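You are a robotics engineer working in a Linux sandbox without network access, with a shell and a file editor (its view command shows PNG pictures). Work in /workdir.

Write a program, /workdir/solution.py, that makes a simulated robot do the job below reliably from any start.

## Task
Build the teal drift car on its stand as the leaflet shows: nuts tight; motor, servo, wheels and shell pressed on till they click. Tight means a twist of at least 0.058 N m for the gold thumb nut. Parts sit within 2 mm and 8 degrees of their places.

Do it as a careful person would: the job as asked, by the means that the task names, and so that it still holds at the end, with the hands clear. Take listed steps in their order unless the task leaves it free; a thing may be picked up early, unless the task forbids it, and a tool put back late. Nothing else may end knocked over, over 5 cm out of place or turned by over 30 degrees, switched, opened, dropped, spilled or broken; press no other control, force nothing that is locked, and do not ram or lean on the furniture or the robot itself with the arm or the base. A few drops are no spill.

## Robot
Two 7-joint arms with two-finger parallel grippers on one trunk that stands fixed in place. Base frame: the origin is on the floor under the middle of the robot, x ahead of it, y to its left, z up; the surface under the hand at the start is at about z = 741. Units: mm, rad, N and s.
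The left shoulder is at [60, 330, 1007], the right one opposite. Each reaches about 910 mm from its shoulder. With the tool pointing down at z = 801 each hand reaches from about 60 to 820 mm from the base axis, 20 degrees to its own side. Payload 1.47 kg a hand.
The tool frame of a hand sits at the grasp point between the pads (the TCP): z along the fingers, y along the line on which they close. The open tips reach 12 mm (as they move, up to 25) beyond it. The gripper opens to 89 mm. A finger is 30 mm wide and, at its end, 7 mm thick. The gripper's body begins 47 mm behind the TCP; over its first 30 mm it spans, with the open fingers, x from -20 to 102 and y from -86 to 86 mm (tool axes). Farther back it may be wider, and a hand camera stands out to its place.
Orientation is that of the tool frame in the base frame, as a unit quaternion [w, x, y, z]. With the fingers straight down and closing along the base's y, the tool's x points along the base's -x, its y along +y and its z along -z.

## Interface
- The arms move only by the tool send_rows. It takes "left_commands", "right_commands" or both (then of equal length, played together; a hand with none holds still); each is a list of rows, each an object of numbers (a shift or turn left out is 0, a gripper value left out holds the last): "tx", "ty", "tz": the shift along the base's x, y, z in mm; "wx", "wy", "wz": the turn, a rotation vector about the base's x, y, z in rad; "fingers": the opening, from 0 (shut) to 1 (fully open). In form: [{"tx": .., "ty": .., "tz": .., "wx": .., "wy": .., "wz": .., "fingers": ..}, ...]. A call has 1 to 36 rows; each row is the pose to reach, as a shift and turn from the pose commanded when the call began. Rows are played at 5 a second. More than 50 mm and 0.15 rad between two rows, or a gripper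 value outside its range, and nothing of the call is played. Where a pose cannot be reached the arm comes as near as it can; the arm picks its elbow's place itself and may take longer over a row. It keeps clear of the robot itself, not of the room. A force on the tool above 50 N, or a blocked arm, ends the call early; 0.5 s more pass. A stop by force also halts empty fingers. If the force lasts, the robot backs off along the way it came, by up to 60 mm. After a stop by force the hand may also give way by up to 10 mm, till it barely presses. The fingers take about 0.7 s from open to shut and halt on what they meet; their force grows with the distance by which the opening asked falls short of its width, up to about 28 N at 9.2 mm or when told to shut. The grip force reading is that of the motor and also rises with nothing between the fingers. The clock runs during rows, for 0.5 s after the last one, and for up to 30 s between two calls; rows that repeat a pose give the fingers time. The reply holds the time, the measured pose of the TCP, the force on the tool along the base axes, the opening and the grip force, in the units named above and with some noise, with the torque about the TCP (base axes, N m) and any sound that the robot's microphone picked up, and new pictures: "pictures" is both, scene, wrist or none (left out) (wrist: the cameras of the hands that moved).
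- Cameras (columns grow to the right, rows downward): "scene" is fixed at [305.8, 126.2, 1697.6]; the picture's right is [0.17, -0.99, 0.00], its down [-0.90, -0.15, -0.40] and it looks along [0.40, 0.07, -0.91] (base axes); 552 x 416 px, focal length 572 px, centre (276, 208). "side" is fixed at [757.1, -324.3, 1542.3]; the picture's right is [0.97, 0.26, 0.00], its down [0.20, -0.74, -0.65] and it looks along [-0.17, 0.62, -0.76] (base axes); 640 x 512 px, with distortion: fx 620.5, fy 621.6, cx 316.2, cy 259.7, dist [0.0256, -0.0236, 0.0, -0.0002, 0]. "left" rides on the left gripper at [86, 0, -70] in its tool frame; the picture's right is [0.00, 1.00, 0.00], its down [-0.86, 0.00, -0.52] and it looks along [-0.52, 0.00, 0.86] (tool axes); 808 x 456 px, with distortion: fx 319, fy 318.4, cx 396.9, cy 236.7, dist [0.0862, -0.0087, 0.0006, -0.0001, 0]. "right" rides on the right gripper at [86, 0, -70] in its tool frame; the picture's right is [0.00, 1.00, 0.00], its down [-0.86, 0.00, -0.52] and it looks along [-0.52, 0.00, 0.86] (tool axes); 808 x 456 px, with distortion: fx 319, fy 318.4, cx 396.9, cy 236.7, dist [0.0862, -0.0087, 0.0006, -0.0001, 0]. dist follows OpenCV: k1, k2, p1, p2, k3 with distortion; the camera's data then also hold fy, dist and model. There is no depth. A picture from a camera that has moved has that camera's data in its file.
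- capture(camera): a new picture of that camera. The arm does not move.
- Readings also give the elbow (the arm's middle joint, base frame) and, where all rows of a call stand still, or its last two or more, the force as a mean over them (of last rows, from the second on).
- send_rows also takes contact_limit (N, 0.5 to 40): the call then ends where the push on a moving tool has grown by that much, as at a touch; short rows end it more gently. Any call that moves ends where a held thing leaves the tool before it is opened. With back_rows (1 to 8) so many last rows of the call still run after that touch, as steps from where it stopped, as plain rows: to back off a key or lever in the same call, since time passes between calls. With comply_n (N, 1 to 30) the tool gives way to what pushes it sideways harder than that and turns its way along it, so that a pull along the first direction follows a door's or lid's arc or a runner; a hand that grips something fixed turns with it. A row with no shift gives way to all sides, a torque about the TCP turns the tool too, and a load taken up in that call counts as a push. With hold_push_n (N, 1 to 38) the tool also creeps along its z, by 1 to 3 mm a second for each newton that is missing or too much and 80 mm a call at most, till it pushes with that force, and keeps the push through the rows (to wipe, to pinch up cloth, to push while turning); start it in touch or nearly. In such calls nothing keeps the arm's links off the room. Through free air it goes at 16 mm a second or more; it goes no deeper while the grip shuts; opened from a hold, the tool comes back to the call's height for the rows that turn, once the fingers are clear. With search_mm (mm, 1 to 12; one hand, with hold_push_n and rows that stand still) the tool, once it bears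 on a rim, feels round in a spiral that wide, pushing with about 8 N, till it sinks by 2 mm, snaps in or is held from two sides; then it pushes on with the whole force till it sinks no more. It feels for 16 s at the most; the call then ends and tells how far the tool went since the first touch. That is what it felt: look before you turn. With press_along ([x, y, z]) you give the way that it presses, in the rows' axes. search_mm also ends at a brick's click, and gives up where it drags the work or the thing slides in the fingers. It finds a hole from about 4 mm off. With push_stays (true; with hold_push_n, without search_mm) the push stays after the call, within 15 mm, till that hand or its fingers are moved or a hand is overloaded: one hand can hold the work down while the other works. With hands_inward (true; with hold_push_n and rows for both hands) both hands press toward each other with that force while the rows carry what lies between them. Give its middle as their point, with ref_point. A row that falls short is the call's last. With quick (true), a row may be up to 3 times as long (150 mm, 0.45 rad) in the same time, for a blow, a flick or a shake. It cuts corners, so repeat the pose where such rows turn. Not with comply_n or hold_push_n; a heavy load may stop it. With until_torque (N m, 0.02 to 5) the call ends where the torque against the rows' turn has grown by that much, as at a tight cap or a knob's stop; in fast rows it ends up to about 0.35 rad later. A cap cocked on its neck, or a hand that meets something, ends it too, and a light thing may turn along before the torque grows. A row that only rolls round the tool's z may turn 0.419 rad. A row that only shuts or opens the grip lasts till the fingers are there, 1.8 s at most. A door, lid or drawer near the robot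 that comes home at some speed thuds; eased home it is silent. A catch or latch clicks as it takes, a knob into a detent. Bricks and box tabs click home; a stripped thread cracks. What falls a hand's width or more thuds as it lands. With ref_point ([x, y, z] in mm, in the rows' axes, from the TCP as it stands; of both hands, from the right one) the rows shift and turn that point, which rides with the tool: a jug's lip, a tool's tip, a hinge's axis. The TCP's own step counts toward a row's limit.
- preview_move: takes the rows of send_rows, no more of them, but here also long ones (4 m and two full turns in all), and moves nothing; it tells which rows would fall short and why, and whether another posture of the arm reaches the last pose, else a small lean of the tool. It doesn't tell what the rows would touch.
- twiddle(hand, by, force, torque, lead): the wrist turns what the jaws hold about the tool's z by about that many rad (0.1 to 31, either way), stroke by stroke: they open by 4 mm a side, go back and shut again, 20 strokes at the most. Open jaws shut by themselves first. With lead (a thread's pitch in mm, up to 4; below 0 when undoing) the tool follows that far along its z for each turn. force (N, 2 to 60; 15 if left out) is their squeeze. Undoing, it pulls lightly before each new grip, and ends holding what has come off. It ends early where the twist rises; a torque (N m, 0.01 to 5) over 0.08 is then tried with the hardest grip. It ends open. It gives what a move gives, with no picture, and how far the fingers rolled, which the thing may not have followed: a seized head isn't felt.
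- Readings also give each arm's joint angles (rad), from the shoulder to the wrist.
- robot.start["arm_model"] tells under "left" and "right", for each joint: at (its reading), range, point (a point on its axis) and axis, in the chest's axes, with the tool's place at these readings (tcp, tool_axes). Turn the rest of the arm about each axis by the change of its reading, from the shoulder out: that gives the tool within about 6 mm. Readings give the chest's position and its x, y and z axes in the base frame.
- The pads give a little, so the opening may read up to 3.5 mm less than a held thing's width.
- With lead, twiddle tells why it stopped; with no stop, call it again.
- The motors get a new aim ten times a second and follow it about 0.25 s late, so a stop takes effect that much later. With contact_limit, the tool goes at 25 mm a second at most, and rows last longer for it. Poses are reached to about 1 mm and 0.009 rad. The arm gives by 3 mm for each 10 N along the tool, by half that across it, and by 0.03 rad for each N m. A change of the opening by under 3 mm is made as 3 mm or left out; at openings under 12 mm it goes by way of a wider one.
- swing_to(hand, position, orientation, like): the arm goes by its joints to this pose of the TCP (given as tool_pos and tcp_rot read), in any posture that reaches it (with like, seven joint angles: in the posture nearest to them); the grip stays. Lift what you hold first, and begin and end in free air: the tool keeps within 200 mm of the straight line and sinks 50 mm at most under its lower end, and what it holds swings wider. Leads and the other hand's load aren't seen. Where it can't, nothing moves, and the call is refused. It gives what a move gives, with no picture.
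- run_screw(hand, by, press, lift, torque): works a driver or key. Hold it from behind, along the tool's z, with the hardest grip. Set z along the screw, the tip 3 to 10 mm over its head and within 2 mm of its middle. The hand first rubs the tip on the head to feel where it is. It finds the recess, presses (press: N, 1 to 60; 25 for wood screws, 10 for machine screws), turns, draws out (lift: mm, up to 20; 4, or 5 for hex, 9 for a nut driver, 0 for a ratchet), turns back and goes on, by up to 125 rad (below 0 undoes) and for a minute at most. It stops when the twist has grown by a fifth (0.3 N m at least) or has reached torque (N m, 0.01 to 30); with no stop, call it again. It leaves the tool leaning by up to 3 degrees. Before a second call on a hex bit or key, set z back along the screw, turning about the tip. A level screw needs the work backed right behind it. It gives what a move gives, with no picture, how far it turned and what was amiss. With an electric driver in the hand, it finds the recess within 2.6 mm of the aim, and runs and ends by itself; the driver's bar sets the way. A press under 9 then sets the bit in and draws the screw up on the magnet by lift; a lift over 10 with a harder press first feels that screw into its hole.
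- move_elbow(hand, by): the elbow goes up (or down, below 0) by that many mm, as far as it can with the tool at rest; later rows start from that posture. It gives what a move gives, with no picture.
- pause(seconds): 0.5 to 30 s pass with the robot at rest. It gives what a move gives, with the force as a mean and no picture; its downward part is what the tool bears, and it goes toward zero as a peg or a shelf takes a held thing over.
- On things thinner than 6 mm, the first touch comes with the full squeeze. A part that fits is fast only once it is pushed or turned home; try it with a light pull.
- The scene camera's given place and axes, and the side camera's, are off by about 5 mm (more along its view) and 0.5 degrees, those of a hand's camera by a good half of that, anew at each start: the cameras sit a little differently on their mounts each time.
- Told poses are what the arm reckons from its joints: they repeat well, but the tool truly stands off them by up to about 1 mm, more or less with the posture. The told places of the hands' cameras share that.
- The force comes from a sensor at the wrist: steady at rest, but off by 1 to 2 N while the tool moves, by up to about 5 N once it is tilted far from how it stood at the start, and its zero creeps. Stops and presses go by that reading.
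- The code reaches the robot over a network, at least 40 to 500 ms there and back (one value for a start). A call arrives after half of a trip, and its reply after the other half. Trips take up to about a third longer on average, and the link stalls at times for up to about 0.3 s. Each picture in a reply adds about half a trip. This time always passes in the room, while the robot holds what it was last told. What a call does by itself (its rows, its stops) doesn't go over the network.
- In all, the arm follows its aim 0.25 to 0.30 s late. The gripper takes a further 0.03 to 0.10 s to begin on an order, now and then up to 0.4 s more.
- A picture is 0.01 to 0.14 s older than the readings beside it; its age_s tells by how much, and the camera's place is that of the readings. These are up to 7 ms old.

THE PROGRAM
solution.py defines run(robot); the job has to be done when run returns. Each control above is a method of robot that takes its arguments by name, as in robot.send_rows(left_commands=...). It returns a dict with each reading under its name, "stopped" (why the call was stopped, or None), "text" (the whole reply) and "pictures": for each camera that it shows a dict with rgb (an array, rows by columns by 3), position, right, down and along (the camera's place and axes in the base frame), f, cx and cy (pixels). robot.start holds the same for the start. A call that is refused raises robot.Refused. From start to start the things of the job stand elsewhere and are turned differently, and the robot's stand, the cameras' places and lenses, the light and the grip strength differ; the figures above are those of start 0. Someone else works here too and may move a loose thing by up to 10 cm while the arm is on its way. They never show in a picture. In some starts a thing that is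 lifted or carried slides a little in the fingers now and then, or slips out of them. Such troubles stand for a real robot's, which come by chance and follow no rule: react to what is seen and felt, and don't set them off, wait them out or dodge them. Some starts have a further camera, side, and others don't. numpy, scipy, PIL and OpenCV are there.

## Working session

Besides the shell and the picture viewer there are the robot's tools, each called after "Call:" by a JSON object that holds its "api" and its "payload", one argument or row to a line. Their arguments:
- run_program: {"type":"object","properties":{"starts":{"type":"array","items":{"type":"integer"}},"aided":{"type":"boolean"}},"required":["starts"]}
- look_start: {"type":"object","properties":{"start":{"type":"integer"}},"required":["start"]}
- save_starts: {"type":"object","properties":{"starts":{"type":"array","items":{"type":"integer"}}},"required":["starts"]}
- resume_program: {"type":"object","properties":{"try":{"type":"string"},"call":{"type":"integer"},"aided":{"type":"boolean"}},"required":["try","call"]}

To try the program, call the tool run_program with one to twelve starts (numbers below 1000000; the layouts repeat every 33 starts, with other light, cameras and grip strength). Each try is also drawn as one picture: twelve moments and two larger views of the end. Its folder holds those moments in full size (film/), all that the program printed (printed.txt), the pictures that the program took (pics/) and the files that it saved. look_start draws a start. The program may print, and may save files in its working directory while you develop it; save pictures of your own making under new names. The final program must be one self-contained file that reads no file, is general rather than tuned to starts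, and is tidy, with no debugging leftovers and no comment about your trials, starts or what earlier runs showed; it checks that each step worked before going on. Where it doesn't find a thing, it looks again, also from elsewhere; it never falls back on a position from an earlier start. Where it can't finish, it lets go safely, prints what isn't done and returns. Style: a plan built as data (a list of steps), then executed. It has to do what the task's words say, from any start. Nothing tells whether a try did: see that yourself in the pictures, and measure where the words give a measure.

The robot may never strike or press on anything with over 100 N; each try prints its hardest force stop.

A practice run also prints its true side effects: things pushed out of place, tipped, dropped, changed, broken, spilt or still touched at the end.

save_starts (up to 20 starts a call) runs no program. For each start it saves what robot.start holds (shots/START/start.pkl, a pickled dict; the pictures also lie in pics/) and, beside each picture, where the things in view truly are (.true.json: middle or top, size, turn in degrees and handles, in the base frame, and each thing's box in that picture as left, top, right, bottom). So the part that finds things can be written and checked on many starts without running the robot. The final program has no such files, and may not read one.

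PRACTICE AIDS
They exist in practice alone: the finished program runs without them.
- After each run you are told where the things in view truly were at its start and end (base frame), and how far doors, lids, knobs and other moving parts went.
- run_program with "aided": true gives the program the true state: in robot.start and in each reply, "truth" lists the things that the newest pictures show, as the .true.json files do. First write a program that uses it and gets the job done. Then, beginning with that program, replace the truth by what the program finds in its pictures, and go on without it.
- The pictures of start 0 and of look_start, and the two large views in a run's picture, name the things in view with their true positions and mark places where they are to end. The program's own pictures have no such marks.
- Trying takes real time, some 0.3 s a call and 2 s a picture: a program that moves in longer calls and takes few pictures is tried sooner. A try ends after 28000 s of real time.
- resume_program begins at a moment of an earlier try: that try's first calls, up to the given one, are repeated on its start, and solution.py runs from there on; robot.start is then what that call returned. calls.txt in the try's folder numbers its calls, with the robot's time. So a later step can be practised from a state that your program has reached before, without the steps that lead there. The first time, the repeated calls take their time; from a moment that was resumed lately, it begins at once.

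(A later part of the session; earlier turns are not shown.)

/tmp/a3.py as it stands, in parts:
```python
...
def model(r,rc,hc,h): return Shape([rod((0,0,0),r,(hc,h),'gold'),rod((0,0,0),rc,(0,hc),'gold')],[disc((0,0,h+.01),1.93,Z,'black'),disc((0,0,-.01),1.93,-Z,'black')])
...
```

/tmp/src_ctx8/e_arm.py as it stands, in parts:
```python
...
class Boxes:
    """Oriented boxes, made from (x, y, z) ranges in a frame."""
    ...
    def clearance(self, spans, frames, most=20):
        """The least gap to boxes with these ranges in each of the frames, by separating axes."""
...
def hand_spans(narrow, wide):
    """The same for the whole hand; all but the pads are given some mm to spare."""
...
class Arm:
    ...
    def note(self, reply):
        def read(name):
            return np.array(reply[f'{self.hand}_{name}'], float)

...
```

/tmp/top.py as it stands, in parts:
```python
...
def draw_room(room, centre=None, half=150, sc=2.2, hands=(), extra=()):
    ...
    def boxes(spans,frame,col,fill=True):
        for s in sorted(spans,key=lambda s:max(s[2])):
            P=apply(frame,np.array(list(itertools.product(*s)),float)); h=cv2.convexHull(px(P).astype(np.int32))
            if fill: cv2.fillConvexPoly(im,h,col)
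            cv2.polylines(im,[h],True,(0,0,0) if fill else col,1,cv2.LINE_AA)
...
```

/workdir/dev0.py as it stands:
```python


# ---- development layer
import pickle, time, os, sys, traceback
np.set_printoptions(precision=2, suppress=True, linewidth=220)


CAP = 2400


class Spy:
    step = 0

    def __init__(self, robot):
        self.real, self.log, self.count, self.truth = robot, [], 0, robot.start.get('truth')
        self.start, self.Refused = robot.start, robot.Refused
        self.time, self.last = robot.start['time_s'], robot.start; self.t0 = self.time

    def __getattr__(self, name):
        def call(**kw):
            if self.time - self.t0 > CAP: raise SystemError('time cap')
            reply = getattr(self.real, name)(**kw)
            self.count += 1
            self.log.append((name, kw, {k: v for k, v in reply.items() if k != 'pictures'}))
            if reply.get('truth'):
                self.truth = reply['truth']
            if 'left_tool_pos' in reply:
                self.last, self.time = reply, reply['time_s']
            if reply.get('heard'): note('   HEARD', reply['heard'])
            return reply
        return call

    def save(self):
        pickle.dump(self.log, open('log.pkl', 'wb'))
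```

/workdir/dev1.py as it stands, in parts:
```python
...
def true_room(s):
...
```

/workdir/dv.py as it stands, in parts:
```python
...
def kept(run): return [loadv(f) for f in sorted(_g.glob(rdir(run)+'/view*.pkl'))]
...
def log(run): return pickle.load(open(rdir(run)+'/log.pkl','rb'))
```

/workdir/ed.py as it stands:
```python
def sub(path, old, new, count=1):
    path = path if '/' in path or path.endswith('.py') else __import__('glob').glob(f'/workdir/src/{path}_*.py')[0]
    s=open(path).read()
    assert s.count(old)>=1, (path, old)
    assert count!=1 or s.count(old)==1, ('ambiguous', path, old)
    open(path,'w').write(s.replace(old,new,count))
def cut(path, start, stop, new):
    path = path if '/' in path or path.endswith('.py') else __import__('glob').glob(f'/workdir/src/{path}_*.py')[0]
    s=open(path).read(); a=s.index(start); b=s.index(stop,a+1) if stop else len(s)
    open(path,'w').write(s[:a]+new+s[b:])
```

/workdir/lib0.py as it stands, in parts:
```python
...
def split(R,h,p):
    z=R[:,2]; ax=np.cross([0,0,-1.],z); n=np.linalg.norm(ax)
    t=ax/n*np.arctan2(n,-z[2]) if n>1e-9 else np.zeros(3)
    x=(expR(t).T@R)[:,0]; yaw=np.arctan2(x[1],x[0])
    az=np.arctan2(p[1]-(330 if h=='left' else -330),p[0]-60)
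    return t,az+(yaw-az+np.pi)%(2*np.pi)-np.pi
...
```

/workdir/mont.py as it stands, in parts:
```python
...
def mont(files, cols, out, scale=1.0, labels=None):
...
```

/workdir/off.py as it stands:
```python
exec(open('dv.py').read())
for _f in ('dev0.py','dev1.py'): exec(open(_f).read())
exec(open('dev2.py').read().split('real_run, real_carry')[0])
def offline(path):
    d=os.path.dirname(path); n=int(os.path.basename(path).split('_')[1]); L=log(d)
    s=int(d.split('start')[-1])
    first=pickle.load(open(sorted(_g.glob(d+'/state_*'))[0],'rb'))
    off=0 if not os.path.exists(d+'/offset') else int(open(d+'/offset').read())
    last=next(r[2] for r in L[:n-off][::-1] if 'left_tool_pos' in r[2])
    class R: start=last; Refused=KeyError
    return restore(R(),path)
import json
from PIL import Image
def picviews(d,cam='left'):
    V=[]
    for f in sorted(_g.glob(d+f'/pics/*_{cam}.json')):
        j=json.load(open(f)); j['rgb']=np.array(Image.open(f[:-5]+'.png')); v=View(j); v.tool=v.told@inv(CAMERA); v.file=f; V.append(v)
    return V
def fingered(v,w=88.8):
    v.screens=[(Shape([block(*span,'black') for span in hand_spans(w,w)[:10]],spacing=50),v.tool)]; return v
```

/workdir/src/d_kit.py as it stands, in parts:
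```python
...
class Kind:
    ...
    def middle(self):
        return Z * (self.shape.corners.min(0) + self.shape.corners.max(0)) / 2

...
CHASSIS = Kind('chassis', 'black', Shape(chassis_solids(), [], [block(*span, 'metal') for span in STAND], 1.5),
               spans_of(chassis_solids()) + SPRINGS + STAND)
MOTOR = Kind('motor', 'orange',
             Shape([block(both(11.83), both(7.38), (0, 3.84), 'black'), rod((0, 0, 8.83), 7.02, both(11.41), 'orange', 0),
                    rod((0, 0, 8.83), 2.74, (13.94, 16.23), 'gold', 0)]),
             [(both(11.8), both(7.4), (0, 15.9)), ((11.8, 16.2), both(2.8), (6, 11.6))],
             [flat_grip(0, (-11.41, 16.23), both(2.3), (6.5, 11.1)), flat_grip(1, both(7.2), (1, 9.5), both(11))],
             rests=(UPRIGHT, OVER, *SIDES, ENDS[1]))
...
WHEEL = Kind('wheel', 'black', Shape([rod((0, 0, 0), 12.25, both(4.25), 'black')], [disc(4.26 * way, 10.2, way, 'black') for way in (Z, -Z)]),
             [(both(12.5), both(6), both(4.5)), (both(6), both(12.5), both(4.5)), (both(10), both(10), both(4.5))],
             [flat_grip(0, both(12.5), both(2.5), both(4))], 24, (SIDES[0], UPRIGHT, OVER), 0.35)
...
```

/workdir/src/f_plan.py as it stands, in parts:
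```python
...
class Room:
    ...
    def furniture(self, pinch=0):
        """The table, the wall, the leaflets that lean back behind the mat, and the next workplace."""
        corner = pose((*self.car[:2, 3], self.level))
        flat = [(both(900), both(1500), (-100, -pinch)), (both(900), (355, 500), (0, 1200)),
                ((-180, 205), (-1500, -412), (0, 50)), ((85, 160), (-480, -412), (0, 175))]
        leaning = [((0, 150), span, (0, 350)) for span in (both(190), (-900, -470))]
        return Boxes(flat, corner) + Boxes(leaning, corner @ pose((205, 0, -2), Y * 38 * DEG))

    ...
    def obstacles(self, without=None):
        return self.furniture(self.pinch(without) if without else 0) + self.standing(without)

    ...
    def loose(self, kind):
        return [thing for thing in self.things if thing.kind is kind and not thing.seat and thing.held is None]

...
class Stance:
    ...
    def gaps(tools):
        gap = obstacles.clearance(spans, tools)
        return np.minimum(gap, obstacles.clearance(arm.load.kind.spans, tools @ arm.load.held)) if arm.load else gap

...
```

Call:
{"api": "run_program", "payload": {
  "starts": [35,38],
  "aided": true
}}

```text
start 35: the program ran to its end; ended at 1058 s after 436 calls; force stops 0; side effects: none; picture: runs/026_start35/film.png
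truly, at the start (base frame, mm): green speed controller middle [432.0, 151.0, 745.0], turned -16.0 degrees; yellow battery middle [513.0, 243.0, 747.0], turned -62.0 degrees; pink foam bumper middle [765.0, 465.0, 747.0], turned -36.0 degrees; red top deck middle [680.0, 72.0, 754.0], turned -120.0 degrees; orange kit motor middle [550.0, 140.0, 750.0], turned -116.0 degrees; blue steering servo middle [664.0, 284.0, 749.0], turned 61.0 degrees; gold thumb nut middle [759.0, 369.0, 748.0], turned 22.0 degrees; gold thumb nut middle [448.0, -12.0, 746.0], turned 179.0 degrees; white-spoked kit wheel middle [563.0, 344.0, 758.0], turned -12.0 degrees; white-spoked kit wheel middle [606.0, 335.0, 758.0], turned -12.0 degrees; white-spoked kit wheel middle [590.0, 13.0, 758.0], turned -176.0 degrees; white-spoked kit wheel middle [634.0, 15.0, 758.0], turned -176.0 degrees; teal body shell middle [779.0, 236.0, 764.0], turned 178.0 degrees; wheel rack middle [611.0, 14.0, 746.0], turned -86.0 degrees; kit chassis middle [656.0, 175.0, 810.0], turned -90.0 degrees; deck rest middle [680.0, 72.0, 747.0], turned -120.0 degrees
truly, at the end (base frame, mm): green speed controller middle [432.0, 151.0, 745.0], turned -16.0 degrees; yellow battery middle [513.0, 243.0, 747.0], turned -62.0 degrees; pink foam bumper middle [765.0, 465.0, 747.0], turned -36.0 degrees; red top deck middle [680.0, 72.0, 754.0], turned -120.0 degrees; orange kit motor middle [550.0, 140.0, 750.0], turned -116.0 degrees; blue steering servo middle [664.0, 284.0, 749.0], turned 61.0 degrees; gold thumb nut middle [759.0, 369.0, 748.0], turned 22.0 degrees; gold thumb nut middle [448.0, -12.0, 746.0], turned 179.0 degrees; white-spoked kit wheel middle [610.0, 148.0, 806.0], turned 1.0 degrees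; white-spoked kit wheel middle [609.0, 200.0, 806.0], turned -179.0 degrees; white-spoked kit wheel middle [700.0, 202.0, 806.0], turned -179.0 degrees; white-spoked kit wheel middle [696.0, 236.0, 746.0], turned -87.0 degrees; teal body shell middle [779.0, 236.0, 764.0], turned 178.0 degrees; green start lamp middle [540.0, -290.0, 755.0], turned -81.0 degrees; blue gantry beam middle [552.0, -525.0, 755.0], turned -90.0 degrees; wheel rack middle [585.0, 340.0, 746.0], turned -102.0 degrees
press the front right wheel on: injected drop
press the rear right wheel on: injected drop
press the front left wheel on: injected drop
press the front left wheel on: a move was refused (it found no way there; nothing moved)
press the rear left wheel on: the wheel cannot be taken where it lies
press the rear left wheel on: the wheel cannot be taken where it lies
press the rear left wheel on: the wheel cannot be taken where it lies
press the rear left wheel on: the wheel cannot be taken where it lies
press the rear left wheel on: the wheel cannot be taken where it lies
press the rear left wheel on: the wheel cannot be taken where it lies
FAILED press the rear left wheel on

start 38: the program ran to its end; ended at 216 s after 115 calls; force stops 0; side effects: none; picture: runs/026_start38/film.png
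truly, at the start (base frame, mm): green speed controller middle [659.0, 481.0, 747.0], turned 27.0 degrees; yellow battery middle [629.0, 381.0, 747.0], turned -78.0 degrees; pink foam bumper middle [796.0, 214.0, 747.0], turned 110.0 degrees; red top deck middle [797.0, 61.0, 754.0], turned -90.0 degrees; orange kit motor middle [753.0, 228.0, 750.0], turned -123.0 degrees; blue steering servo middle [644.0, 332.0, 749.0], turned 12.0 degrees; gold thumb nut middle [702.0, 63.0, 748.0], turned 40.0 degrees; gold thumb nut middle [896.0, 296.0, 746.0], turned 136.0 degrees; white-spoked kit wheel middle [630.0, 269.0, 758.0], turned -34.0 degrees; white-spoked kit wheel middle [667.0, 244.0, 758.0], turned -34.0 degrees; white-spoked kit wheel middle [581.0, 92.0, 758.0], turned 176.0 degrees; white-spoked kit wheel middle [625.0, 89.0, 758.0], turned 176.0 degrees; teal body shell middle [799.0, -64.0, 764.0], turned -127.0 degrees; wheel rack middle [648.0, 257.0, 746.0], turned -124.0 degrees; wheel rack middle [603.0, 90.0, 746.0], turned -94.0 degrees; kit chassis middle [706.0, 175.0, 810.0], turned -90.0 degrees
truly, at the end (base frame, mm): green speed controller middle [659.0, 481.0, 747.0], turned 27.0 degrees; yellow battery middle [629.0, 381.0, 747.0], turned -78.0 degrees; pink foam bumper middle [796.0, 214.0, 747.0], turned 110.0 degrees; red top deck middle [797.0, 61.0, 754.0], turned -90.0 degrees; orange kit motor middle [768.0, 173.0, 808.0], turned -90.0 degrees; blue steering servo middle [644.0, 332.0, 749.0], turned 12.0 degrees; gold thumb nut middle [702.0, 63.0, 748.0], turned 40.0 degrees; gold thumb nut middle [896.0, 296.0, 746.0], turned 136.0 degrees; white-spoked kit wheel middle [630.0, 269.0, 758.0], turned -34.0 degrees; white-spoked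 kit wheel middle [667.0, 244.0, 758.0], turned -34.0 degrees; white-spoked kit wheel middle [581.0, 92.0, 758.0], turned 176.0 degrees; white-spoked kit wheel middle [625.0, 89.0, 758.0], turned 176.0 degrees; teal body shell middle [799.0, -64.0, 764.0], turned -127.0 degrees; kit chassis middle [706.0, 175.0, 810.0], turned -90.0 degrees; wheel rack middle [648.0, 257.0, 746.0], turned -124.0 degrees; deck rest middle [797.0, 61.0, 747.0], turned -90.0 degrees
press the motor in: the fingers missed the motor
press the motor in: injected drop
Traceback (most recent call last):
  File "solution.py", line 2375, in run
    globals().get('experiment', real_run)(robot)
    ~~~~~~~~~~~~~~~~~~~~~~~~~~~~~~~~~~~~~^^^^^^^
  File "solution.py", line 2430, in experiment
    if not job.carry_out(PLAN[k], 6):
           ~~~~~~~~~~~~~^^^^^^^^^^^^
  File "solution.py", line 2366, in dev_carry
    return real_carry(self, step, *a, **k)
  File "solution.py", line 2151, in carry_out
    self.recover()
    ~~~~~~~~~~~~^^
  File "solution.py", line 2143, in recover
    self.take_stock()
    ~~~~~~~~~~~~~~~^^
  File "solution.py", line 2419, in kept_stock
    real_stock(self, views); route.job = self
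    ~~~~~~~~~~^^^^^^^^^^^^^
  File "solution.py", line 1716, in take_stock
    self.find_strays(kind, views, examined)
    ~~~~~~~~~~~~~~~~^^^^^^^^^^^^^^^^^^^^^^^
  File "solution.py", line 1747, in find_strays
    room.things += [found] * (share > kind.sure)
                   ~~~~~~~~^~~~~~~~~~~~~~~~~~~~~
TypeError: can't multiply sequence by non-int of type 'numpy.bool'
```

```bash
cd /workdir && python3 - <<'E'
exec(open('ed.py').read())
sub('h', "                room.things += [found] * (share > kind.sure)", "                room.things += [found] if share > kind.sure else []")
E
cut -c1-220 runs/026_start35/notes.txt | grep -v "push\|shows\|car \[" ; echo; cut -c1-200 runs/026_start38/notes.txt | head -50
```

```text
[0 0s] == press the front right wheel on
[14 24s] calibrated left [-1.99 -3.33  2.4  -0.19  0.37 -0.04] 742.06 1144 6
[14 24s] stock shell(780,236,762) top d(681,72,754) rest(681,72,748) rack(611,14,747) wheel(589,13,759) wheel(634,15,759) rack(584,340,746) wheel(605,335,759) wheel(562,345,758) batte(513,243,747) bumpe(766,465,747) spee
[14 24s]  take wheel left at [562.34 345.06 758.45] cost 0.9 axis 0 off -8 depth 4.5 tilt 0 open +12
[18 42s]   hover [-0.07  0.02 -0.15  0.04 -0.06 -0.2 ]
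[20 45s]   near [-0.55 -0.01 -0.66 -0.    0.56 -0.  ] 0.94
[21 48s]   down [ 0.37  0.34  0.4  -0.24  0.03 -0.45] [-0.1 -0.2 -0.1] None
[25 55s] INJECTED DROP wheel way [603.98 240.31 836.23]
[26 57s] TROUBLE injected drop
[51 108s]   examined wheel [606.86 335.06 758.6 ] [606.45 334.89 758.68] [-89.92  11.4   -8.51] 0.64
[63 131s]   examined wheel [589.4   12.75 759.08] [589.46  12.24 758.69] [89.66  1.75  3.01] 0.66
[76 155s]   examined wheel [633.52  15.41 759.06] [633.37  15.4  758.69] [89.89  6.22 -1.54] 0.65
[90 182s]   examined wheel [604.96 258.86 746.71] [604.8  258.88 746.66] [179.92  -3.63  -0.06] 0.72
[90 182s] stock shell(779,236,762) top d(681,72,754) rest(681,72,748) rack(585,340,746) rack(611,14,747) batte(513,243,748) bumpe(766,465,747) speed(432,151,745) servo(664,283,749) motor(551,142,750) nut(760,369,748) nut
[90 182s]  take wheel left at [606.86 335.06 758.6 ] cost 0.5 axis 0 off 8 depth 4.5 tilt 0 open +12
[93 189s]   hover [ 0.25 -0.46 -0.48  0.03 -0.23 -0.04]
[95 192s]   near [-0.7   0.01  0.53 -0.    0.08 -0.  ] 0.97
[96 195s]   down [-0.12  0.02  0.17 -0.3  -0.38  0.23] [-0.2  0.  -0.2] None
[101 201s]   held [-0.03  0.13 -0.05] [-0.01 -0.41 -0.08] 0.61 24.80
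[103 204s]   held [-0.08  0.14  0.02] [ 0.   -0.77 -0.03] 0.60 24.80
[107 211s]   felt [-0.48  0.92  0.68] [-0.8  5.5 -0.1] []
[111 217s]    HEARD snap
[114 224s] == press the rear right wheel on
[114 224s]  take wheel left at [633.52  15.41 759.06] cost 1.1 axis 0 off -4 depth 3.0 tilt 0 open +12
[118 230s]   hover [-0.    0.04  0.02  0.27  0.06  0.03]
[120 233s]   near [ 0.05 -0.03 -0.09 -0.   -0.32  0.  ] 0.98
[121 236s]   down [ 0.08 -0.04  0.31  0.12 -0.52  0.24] [0.1 0.3 0.1] None
[126 247s] INJECTED DROP wheel way [694.81 210.29 856.21]
[127 248s]    HEARD thud
[127 248s] TROUBLE injected drop
[151 298s]   examined wheel [589.49  12.67 759.03] [589.56  12.37 758.43] [90.16  4.12  1.42] 0.66
[165 324s]   examined wheel [605.05 258.68 746.56] [604.78 258.79 746.66] [-179.99   -1.14   -0.02] 0.73
[166 327s]   examined wheel [957.75 411.03 752.2 ] None 0
[166 327s] stock shell(779,236,763) top d(681,72,755) rest(681,72,748) rack(586,340,746) rack(612,14,747) batte(513,243,747) bumpe(766,464,747) speed(432,150,745) servo(664,283,749) motor(551,142,750) nut(760,369,748) nu
[166 327s]  take wheel left at [589.49  12.67 759.03] cost 0.7 axis 0 off -4 depth 3.0 tilt 0 open +12
[170 335s]   hover [-0.09  0.01  0.02  0.34 -0.06 -0.01]
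[172 338s]   near [ 0.4  -0.04 -0.37 -0.01 -0.35  0.  ] 0.98
[173 341s]   down [ 0.1   0.16  0.29 -0.17  0.5   0.34] [0.2 0.2 0.3] None
[181 354s]   held [-0.15  0.14 -1.21] [ 0.   -0.59 -0.21] 0.68 24.80
[183 357s]   held [-0.13  0.14 -1.23] [-0.   -0.42 -0.1 ] 0.63 24.80
[185 362s]   felt [ 0.37 -0.34  0.76] [0.9 2.2 0.7] []
[188 366s]    HEARD snap
[191 372s] == press the front left wheel on
[191 372s]  relocating to [535.   -85.17 754.88] [ 59.93 103.8   80.42] 9.13 None
[191 372s]  take wheel left at [604.78 258.79 746.66] cost 4.8 axis 0 off 10 depth 1.0 tilt 50 open +12
[195 388s]   options [np.float64(0.51)]
[195 388s]   hover [-0.03  0.04 -0.03  0.05  0.03 -2.18]
[197 391s]   near [ 0.17  0.24 -0.01  0.    0.   -0.03] 0.95
[198 393s]   down [0.25 0.32 0.44 0.15 0.02 0.03] [ 0.  -0.3  0.2] None
[209 410s]   held [0.   0.14 0.43] [ 0.   -0.    0.01] 0.43 24.80
[211 415s]   laid [-0.12  0.14 -0.13 -0.01  0.29  0.15] [ 0.  -0.4  0.2] stop
[236 468s]   examined wheel [531.94 -88.15 754.46] [531.8  -87.48 754.39] [53.18 89.86 89.89] 0.72
[237 472s]   examined wheel [955.08 -51.87 752.26] None 0
[237 472s] stock shell(779,236,762) top d(681,72,754) rest(681,72,748) rack(614,14,747) rack(585,340,747) batte(513,243,747) bumpe(766,464,747) speed(432,151,745) servo(664,284,749) motor(551,142,750) nut(760,369,748) nu
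[237 472s]  take wheel left at [531.8  -87.48 754.39] cost 0.4 axis 0 off 8 depth 6.0 tilt 0 open +12
[241 479s]   options [np.float64(0.6)]
[241 479s]   hover [ 0.07 -0.11 -0.09  0.   -0.18 -0.  ]
[243 482s]   near [ 0.14 -0.02 -0.03 -0.01  0.33 -0.  ] 0.97
[244 484s]   down [ 0.61  0.15 -0.1  -0.   -0.02 -0.06] [ 0.1 -0.3 -0.2] None
[248 492s] INJECTED DROP wheel lift [532.69 -89.49 773.01]
[249 494s] TROUBLE injected drop
[274 546s]   examined wheel [522.57 -94.42 746.38] [522.4  -94.28 746.63] [-0.02 -0.04 -1.03] 0.75
[275 550s]   examined wheel [957.76 410.66 752.19] None 0
[275 550s] stock shell(780,236,762) top d(681,72,754) rest(681,72,748) rack(614,14,747) rack(586,340,746) batte(513,243,748) bumpe(766,464,747) speed(432,151,745) servo(664,283,749) motor(552,142,750) nut(760,369,748) nu
[275 550s]  relocating to [520.   -85.17 758.88] [ 44.48 -77.05 -99.45] 8.81 5.86
[275 550s]  take wheel left at [522.4  -94.28 746.63] cost 4.0 axis 0 off -10 depth 1.0 tilt 40 open +12
[278 571s]   options [np.float64(0.56)]
[278 571s]   hover [ 0.03  0.03 -0.03 -0.16 -0.02 -1.  ]
[280 574s]   near [ 0.22 -0.08  0.02 -0.    0.    0.03] 0.86
[281 576s]   down [-0.34 -0.36 -0.31 -0.02  0.35  0.1 ] [-0.1  0.2  0.1] None
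[283 580s] TROUBLE a move was refused (it found no way there; nothing moved)
[286 586s]   held [ 0.01  0.04 -1.41] [-0.02 -0.78  0.03] 0.57 24.80
[288 591s]   laid [-0.41 -0.63 -0.37  0.01  0.52 -0.21] [ 0.6  0.1 -0.2] stop
[290 595s]  relocating to [520.   -85.17 758.88] [ 73.7  -19.75 -25.49] 8.96 6.09
[290 595s]  take wheel left at [520.38 -85.67 746.31] cost 4.1 axis 0 off -10 depth 1.0 tilt 40 open +12
[294 614s]   options [np.float64(0.63)]
[294 614s]   hover [ 0.7  -0.16  0.2  -0.17 -0.04  0.22]
[296 617s]   near [ 0.1  -0.06  0.04 -0.01  0.    0.02] 0.81
[297 620s]   down [-0.16 -0.01  0.46  0.39  0.37  0.38] [-0.1  0.1  0.4] None
[307 634s]   held [-0.02  0.11 -0.91] [ 0.01 -0.11 -0.01] 0.67 24.80
[309 639s]   laid [-0.57  0.36  0.08  0.34  0.04 -0.24] [0.4 0.  0.3] stop
[334 693s]   examined wheel [518.48 -88.31 754.32] [518.26 -87.8  754.42] [ 87.96 -22.92 -22.88] 0.65
[335 697s]   examined wheel [962.47 416.85 752.22] None 0
[335 697s] stock shell(780,236,762) top d(681,72,754) rest(681,72,748) rack(614,14,747) rack(585,340,746) batte(513,243,747) bumpe(766,464,747) speed(432,151,745) servo(664,283,749) motor(551,142,750) nut(760,369,748) nu
[335 697s]  take wheel left at [518.26 -87.8  754.42] cost 0.4 axis 0 off 8 depth 6.0 tilt 0 open +12
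[339 707s]   options [np.float64(0.66)]
[339 707s]   hover [ 0.03 -0.01  0.   -0.05  0.6  -0.  ]
[341 710s]   near [ 0.14 -0.02 -0.18 -0.01  0.44  0.  ] 1.00
[342 713s]   down [-0.23 -0.05  0.22  0.37 -0.03 -0.11] [ 0.  -0.4  0. ] None
[349 722s]   held [ 0.11  0.13 -0.52] [-0.    0.07  0.1 ] 0.57 24.80
[351 726s]   held [ 0.05  0.14 -0.34] [-0.01 -0.28  0.18] 0.62 24.80
[354 732s]   felt [-0.56 -0.75  0.5 ] [ 0.4 -4.1 -0.3] []
[359 740s]    HEARD snap
[362 746s] == press the rear left wheel on
[362 746s] TROUBLE the wheel cannot be taken where it lies
[377 804s]   examined wheel [961.57 -56.53 752.26] None 0
[377 804s] stock shell(779,236,763) top d(681,71,755) rest(681,71,748) rack(614,14,747) rack(586,340,747) batte(513,243,748) bumpe(766,465,747) speed(432,151,745) servo(664,283,749) motor(552,142,750) nut(760,369,748) nu
[377 804s] TROUBLE the wheel cannot be taken where it lies
[391 864s]   examined wheel [956.43 -53.18 752.28] None 0
[391 864s] stock shell(779,236,762) top d(681,72,755) rest(681,72,748) rack(614,14,747) rack(585,340,746) batte(513,243,747) bumpe(765,464,747) speed(432,151,745) servo(664,283,749) motor(552,142,750) nut(760,369,748) nu
[391 864s] TROUBLE the wheel cannot be taken where it lies
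[405 921s]   examined wheel [953.7  -50.47 752.25] None 0
[405 921s] stock shell(780,236,762) top d(681,72,754) rest(681,72,748) rack(614,14,747) rack(586,340,747) batte(513,243,748) bumpe(766,464,747) speed(432,151,745) servo(664,283,749) motor(552,142,750) nut(760,369,748) nu
[405 921s] TROUBLE the wheel cannot be taken where it lies
[419 977s]   examined wheel [957.17 -53.4  752.27] None 0
[419 977s] stock shell(779,236,762) top d(681,72,755) rest(681,72,748) rack(614,14,747) rack(585,340,746) batte(513,243,747) bumpe(766,465,747) speed(432,150,745) servo(664,283,749) motor(552,142,750) nut(760,369,748) nu
[419 977s] TROUBLE the wheel cannot be taken where it lies
[433 1034s]   examined wheel [962.58 417.5  752.22] None 0
[433 1034s] stock shell(780,236,762) top d(681,72,754) rest(681,72,748) rack(614,14,747) rack(586,340,746) batte(513,243,748) bumpe(765,464,747) speed(432,151,745) servo(664,283,749) motor(552,142,750) nut(760,369,748) n
[433 1034s] TROUBLE the wheel cannot be taken where it lies
[433 1034s] FAILED press the rear left wheel on
[435 1057s] END cpu 330.48 wall 929.70

[0 0s] == press the motor in
[14 22s] calibrated left [ 0.4  -2.23 -0.42 -0.06 -0.14 -0.02] 741.25 1125 6
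[14 22s] car [705.7  175.21 796.62] [-0.05  0.05  0.06] 0.78
[14 22s] stock shell(799,-63,761) top d(797,62,754) rest(797,62,747) rack(603,91,746) wheel(581,92,758) wheel(625,89,758) rack(648,258,745) wheel(666,245,758) wheel(630,270,758) batte(629,382,747) bum
[14 22s]  relocating to [625.    -9.79 741.25] [  -0.   -0. -120.] 3.14 None
[14 22s]  take motor left at [754.42 229.74 749.09] cost 2.2 axis 1 off 5 depth 3.0 tilt 0 open +12
[19 44s]   shows 0.42
[19 44s]   options [np.float64(0.42), np.float64(0.41)]
[19 44s]   hover [0.03 0.12 0.03 0.04 0.   1.09]
[21 47s]   near [-0.02  0.38 -0.01  0.   -0.   -1.66] 0.81
[21 47s]   shows 0.31
[22 49s]   down [ 0.02  0.55 -3.63 -0.06 -0.3   0.08] [-0.6  0.5  0.7] stop
[22 49s]   width 26.70
[24 52s] TROUBLE the fingers missed the motor
[53 99s]   examined motor [754.35 229.68 749.16] [754.5  229.84 741.75] [   0.01   -0.01 -123.5 ] 0.58
[53 99s] stock shell(799,-64,761) top d(797,62,753) rest(797,62,747) rack(603,91,746) wheel(581,92,758) wheel(625,89,758) rack(648,258,745) wheel(666,245,758) wheel(630,270,758) batte(629,382,747) bum
[53 99s]  relocating to [625.    -9.79 741.25] [  -0.   -0. -120.] 4.19 None
[53 99s]  take motor left at [754.5  229.84 749.64] cost 3.5 axis 1 off -5 depth 0.0 tilt 0 open +12
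[59 122s]   shows 0.64
[59 122s]   options [np.float64(0.64)]
[59 122s]   hover [ 0.01  0.04  0.04  0.01 -0.01  0.29]
[61 125s]   near [ 0.02 -0.19  0.   -0.    0.   -1.03] 0.69
[61 125s]   shows 0.26
[62 127s]   down [-0.46 -0.23 -1.6   0.59  0.11  0.21] [ 0.2 -0.4  0.6] stop
[71 138s]   held [-0.15 -0.17 -1.41] [0.01 0.14 0.62] 0.48 14.50
[73 143s]   laid [ 0.48  0.14 -0.72  0.18  0.13 -0.1 ] [-0.1 -0.2  0.6] stop
[75 146s]  take motor left at [624.64 -10.14 749.15] cost 1.9 axis 0 off 6 depth 3.0 tilt 10 open +12
[78 150s]   shows 0.74
[78 150s]   options [np.float64(0.78)]
[78 150s]   hover [-0.86 -0.15 -0.01 -0.01  0.01 -0.25]
[80 153s]   near [ 0.03 -0.34  0.   -0.   -0.    1.06] 0.80
[80 153s]   shows 0.82
[81 155s]   down [-0.38  0.17 -0.37  0.02 -0.05  0.03] [ 0.1 -0.1 -0.3] None
[89 165s] INJECTED DROP motor seat [767.72 175.24 827.22]
[90 166s] TROUBLE injected drop
[104 186s]    suspect 0.67 [767.63 175.75 808.62]
[115 216s]   examined motor [767.63 175.75 808.62] [770.4  175.22 800.29] [ 13.47 -13.45 -88.35] 0.57
[115 216s] Traceback (most recent call last):
  File "solution.py", line 2375, in run
    globals().get('experiment', real_run)(robot)
    ~~~~~~~~~~~~~~~~~~~~~~~~~~~~~~~~~~~~~^^^^^^^
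  File "solution.py", line 2430, in experiment
    if not job.carry_out(PLAN[k], 6):
           ~~~~~~~~~~~~~^^^^^^^^^^^^
  File "solution.py", line 2366, in dev_carry
    return real_carry(self, step, *a, **k)
  File "solution.py", line 2151, in carry_out
    self.recover()
    ~~~~~~~~~~~~^^
  File "solution.py", line 2143, in recover
```

```bash
cd /workdir && cat > /tmp/a7.py <<'E'
exec(open('off.py').read())
L=log('runs/026_start35')
for r in L[279:286]: print(r[0],{k:(v if k not in('left_commands',) else len(v)) for k,v in r[1].items()},r[2].get('left_joint angles'),r[2].get('left_tool_pos'))
L=log('runs/026_start38')
for r in (L[21],L[61]): print(r[2]['text'])
print(max(min(np.linalg.norm(t.middle[:2]-[60,s]) for s in (330,-330)) for k in range(33) for t in true_room(k).things), max(np.linalg.norm(t.middle[:2]-[60,330]) for k in range(33) for t in true_room(k).things))
st=sorted(_g.glob('runs/026_start35/state_*stock*'))[-1]
job,_=offline(st); room=job.room
for t in room.things:
    if t.kind is WHEEL: print(t.middle,t.seat is not None,t.frame[2,:3])
E
OMP_NUM_THREADS=1 python3 /tmp/a7.py; cat /tmp/top.py
```

```text
capture {'camera': 'left'} None None
send_rows {'left_commands': 5, 'contact_limit': 4} [0.759, 0.609, -0.017, 1.916, -1.667, 0.279, -1.105] [515.0, -92.5, 771.6]
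send_rows {'left_commands': 2} [0.759, 0.609, -0.017, 1.916, -1.667, 0.279, -1.105] [515.0, -92.5, 771.6]
send_rows {'left_commands': 7} [0.756, 0.476, 0.005, 2.018, -1.553, 0.298, -1.22] [498.2, -87.6, 811.0]
send_rows {'left_commands': 5, 'contact_limit': 8} [0.735, 0.405, 0.031, 2.047, -1.428, 0.311, -1.354] [498.2, -87.6, 841.1]
swing_to {'hand': 'left', 'position': [498.66872545516384, -97.88236960454235, 811.6132405022342], 'orientation': [0.32877799374230077, -0.24336480531259888, 0.9082498184690511, 0.0880957979524799], 'like': [0.9778775228449978, 0.6671671486608458, 0.0, 1.6627531326287326, -0.8809539389611111, 0.9751909380595973, -1.0638111808236241]} [0.963, 0.668, 0.016, 1.66, -0.89, 0.979, -1.056] [499.0, -97.7, 811.5]
capture {'camera': 'left'} None None
time_s: 49.3
left_tool_pos: [758.0, 233.4, 772.8]
left_tcp_rot: [0.001, 0.88, 0.475, -0.001]
left_wrist_force: [-0.6, 0.7, 0.9]
left_ft_torque: [-0.08, -0.03, 0.0]
left_gripper_width: 26.7
left_grip_force: 0.1
left_joint angles: [0.152, 1.107, -0.031, 0.894, 0.037, 1.145, 1.112]
left_elbow: [341.7, 289.0, 1091.1]
right_tool_pos: [400.2, -399.9, 999.9]
right_tcp_rot: [0.0, 1.0, 0.0, 0.002]
right_wrist_force: [0.0, -0.2, 0.2]
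right_ft_torque: [0.03, -0.01, 0.0]
right_gripper_width: 88.8
right_grip_force: 0.1
right_joint angles: [-0.187, -0.442, -0.016, 2.372, -0.005, 1.208, -0.197]
right_elbow: [-15.8, -315.9, 1294.1]
left joints allow a turn about the tool's z of: [4.363, -2.094]
chest position: [-0.1, 0.1, 1006.9]
chest axes: [[1.0, 0.0, 0.0], [0.0, 1.0, 0.0], [0.0, 0.0, 1.0]]
stopped in row 5 (left hand): the force on the tool changed by as much as was asked; the commanded pose now lies on the row's line, as far along as the tool got
time_s: 127.0
left_tool_pos: [757.6, 233.9, 773.0]
left_tcp_rot: [0.001, -0.469, 0.883, -0.003]
left_wrist_force: [-0.2, 0.1, 0.4]
left_ft_torque: [-0.03, -0.09, 0.0]
left_gripper_width: 26.4
left_grip_force: 0.5
left_joint angles: [0.12, 1.094, 0.03, 0.916, -0.026, 1.127, -2.018]
left_elbow: [342.0, 293.9, 1095.0]
right_tool_pos: [400.2, -399.9, 999.9]
right_tcp_rot: [0.0, 1.0, 0.0, 0.002]
right_wrist_force: [-0.1, -0.3, 0.0]
right_ft_torque: [0.05, -0.02, 0.0]
right_gripper_width: 88.8
right_grip_force: 0.0
right_joint angles: [-0.187, -0.442, -0.016, 2.372, -0.005, 1.208, -0.197]
right_elbow: [-15.8, -315.9, 1294.1]
left joints allow a turn about the tool's z of: [1.222, -5.411]
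chest position: [-0.1, 0.1, 1006.9]
chest axes: [[1.0, 0.0, 0.0], [0.0, 1.0, 0.0], [0.0, 0.0, 1.0]]
stopped in row 5 (left hand): the force on the tool changed by as much as was asked; the commanded pose now lies on the row's line, as far along as the tool got
852.2660208296768 875.0874242040048
[609.45 200.83 806.48] True [ 0. -1. -0.]
[700.45 200.83 806.62] True [-0.  1. -0.]
[609.45 148.83 806.48] True [-0. -1.  0.]
[962.58 417.5  752.22] False [-0.  1. -0.]
exec(open('off.py').read())
def draw_room(room, centre=None, half=150, sc=2.2, hands=(), extra=()):
    c=room.car[:3,3] if centre is None else np.array(centre,float)
    n=int(2*half*sc); im=np.full((n,n,3),235,np.uint8)
    def px(P): P=np.asarray(P); return np.stack([(c[1]-P[...,1]+half)*sc,(c[0]-P[...,0]+half)*sc],-1)
    def boxes(spans,frame,col,fill=True):
        for s in sorted(spans,key=lambda s:max(s[2])):
            P=apply(frame,np.array(list(itertools.product(*s)),float)); h=cv2.convexHull(px(P).astype(np.int32))
            if fill: cv2.fillConvexPoly(im,h,col)
            cv2.polylines(im,[h],True,(0,0,0) if fill else col,1,cv2.LINE_AA)
    COL=dict(red=(0,0,220),orange=(0,120,255),gold=(0,190,220),tan=(120,170,200),yellow=(0,230,230),green=(60,160,0),teal=(160,160,0),blue=(220,60,0),pink=(180,100,255),black=(80,80,80))
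    for t in room.things:
        if not t.seat: boxes(t.kind.spans,t.frame,COL[t.kind.colour])
    boxes(STAND,room.car,(200,200,200)); boxes([s for s in CHASSIS.spans if s not in STAND],room.car,(110,110,110))
    for t in room.things:
        if t.seat: boxes(t.kind.spans,t.frame,COL[t.kind.colour])
    for spans,T in hands: boxes(spans,T,(0,0,255),False)
    for spans,T in extra: boxes(spans,T,(255,0,0),False)
    return im
if __name__=='__main__':
    mont([draw_room(true_room(s)) for s in (19,21,23)],3,'v/m.png')
```

View /workdir/runs/026_start35/film.png

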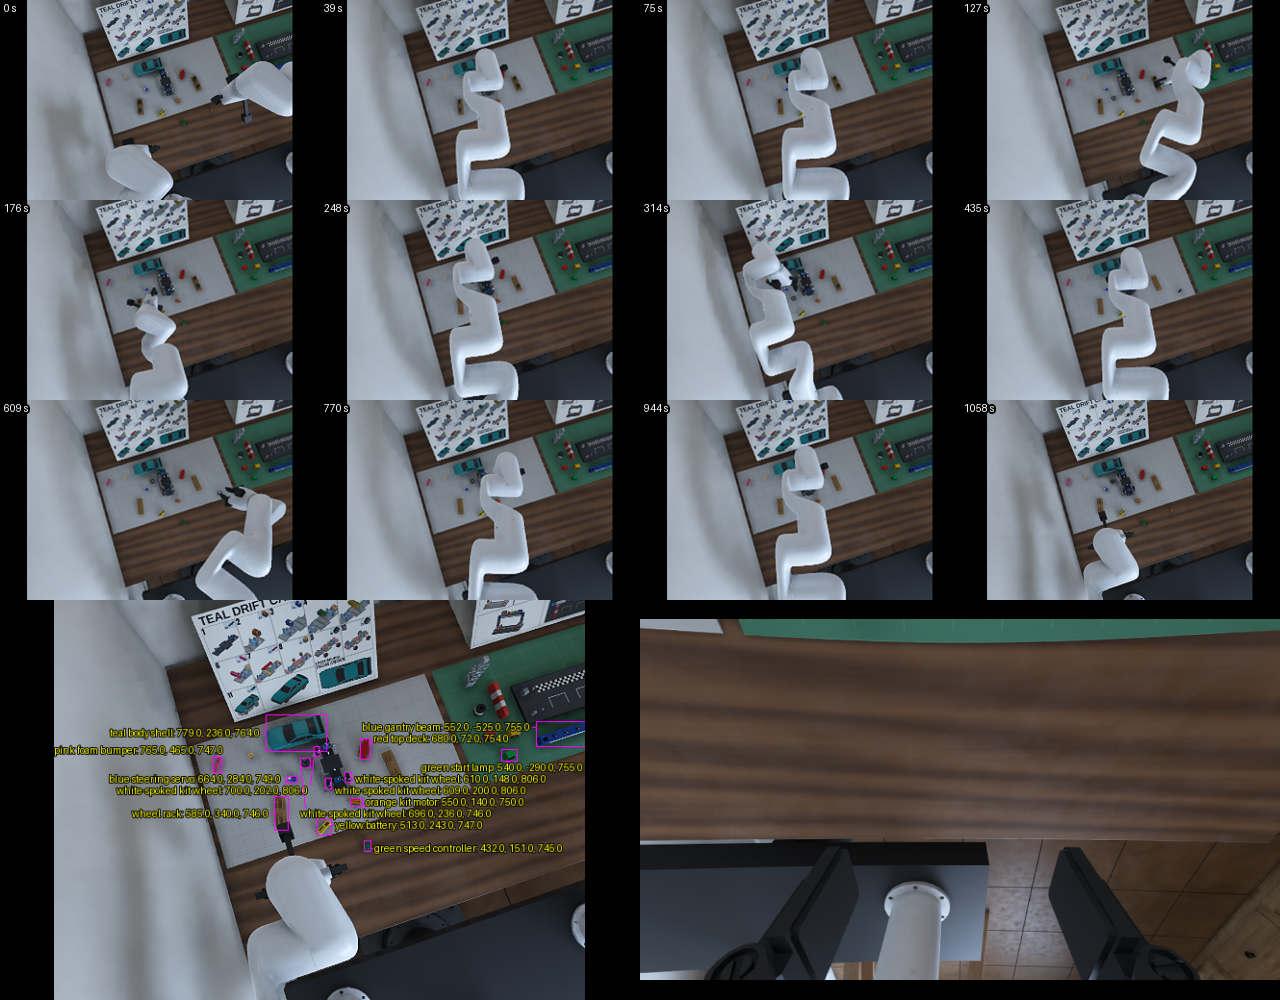

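```bash
cd /workdir && cat > /tmp/a8.py <<'E'
exec(open('/tmp/top.py').read().split("if __name__")[0])
print(sorted([(round((t.middle-r.car[:3,3])[0]),round((t.middle-r.car[:3,3])[1])) for r in map(true_room,range(33)) for t in r.things])[-8:])
L=log('runs/026_start38')
st=sorted(_g.glob('runs/026_start38/state_*stock*'))[0]
job,_=offline(st); room=job.room; arm=job.left
arm.note(L[21][2]); T=arm.tool; m=room.loose(MOTOR)[0]
sp=hand_spans(26.7,26.7)
for name,b in [('car',Boxes(CHASSIS.spans,room.car)),('furn',room.furniture())]+[(t.kind.name,t.boxes()) for t in room.things]:
    g=[b.clearance([s],T[None])[0] for s in sp]
    if min(g)<8: print(name,np.round(g,1))
print(arm.model.gaps(arm.joints[None],room.obstacles()).min())
for r in L[17:25]: print(r[0],r[2].get('left_tool_pos'),r[2].get('left_wrist_force'))
V=kept('runs/026_start38'); v=[v for v in V if v.tag=='near'][0]
im=draw_room(room,m.middle,80,4,hands=[(sp[:12],T)])
mont([im,v.rgb[:,:,::-1].copy()],2,'v/m.png')
E
OMP_NUM_THREADS=1 python3 /tmp/a8.py
```

```text
[(150, 177), (153, -127), (154, 53), (156, -2), (158, 82), (161, 34), (164, 3), (190, 121)]
car [17.5  2.5 19.6  3.3 20.   7.5 20.  11.1 20.   9.2 20.  15.2  6.9 20.  20.  20.  20. ]
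furn [ 8.7  8.7  6.2  6.2 13.7 13.7 20.  20.  20.  20.  20.  20.  20.  20.  20.  20.  20. ]
bumper [20.   2.8 20.   2.8 20.   3.9 20.  20.  20.  20.  20.  20.  20.  20.  20.  20.  20. ]
motor [ 5.   6.7  5.   6.7  5.   6.8 20.  20.  20.  20.  20.  20.  20.  20.  20.  20.  20. ]
74.86238765583809
swing_to [756.7, 233.9, 814.1] [-0.6, 0.5, -0.2]
capture None None
send_rows [757.3, 233.5, 782.2] [0.0, 0.2, 0.2]
capture None None
send_rows [758.0, 233.4, 772.8] [-0.6, 0.7, 0.9]
send_rows [758.0, 233.3, 772.8] [-0.3, 0.6, 1.0]
send_rows [758.7, 233.4, 814.4] [0.0, 0.6, 0.0]
send_rows [759.5, 233.0, 844.6] [-0.4, 1.1, -0.2]
```

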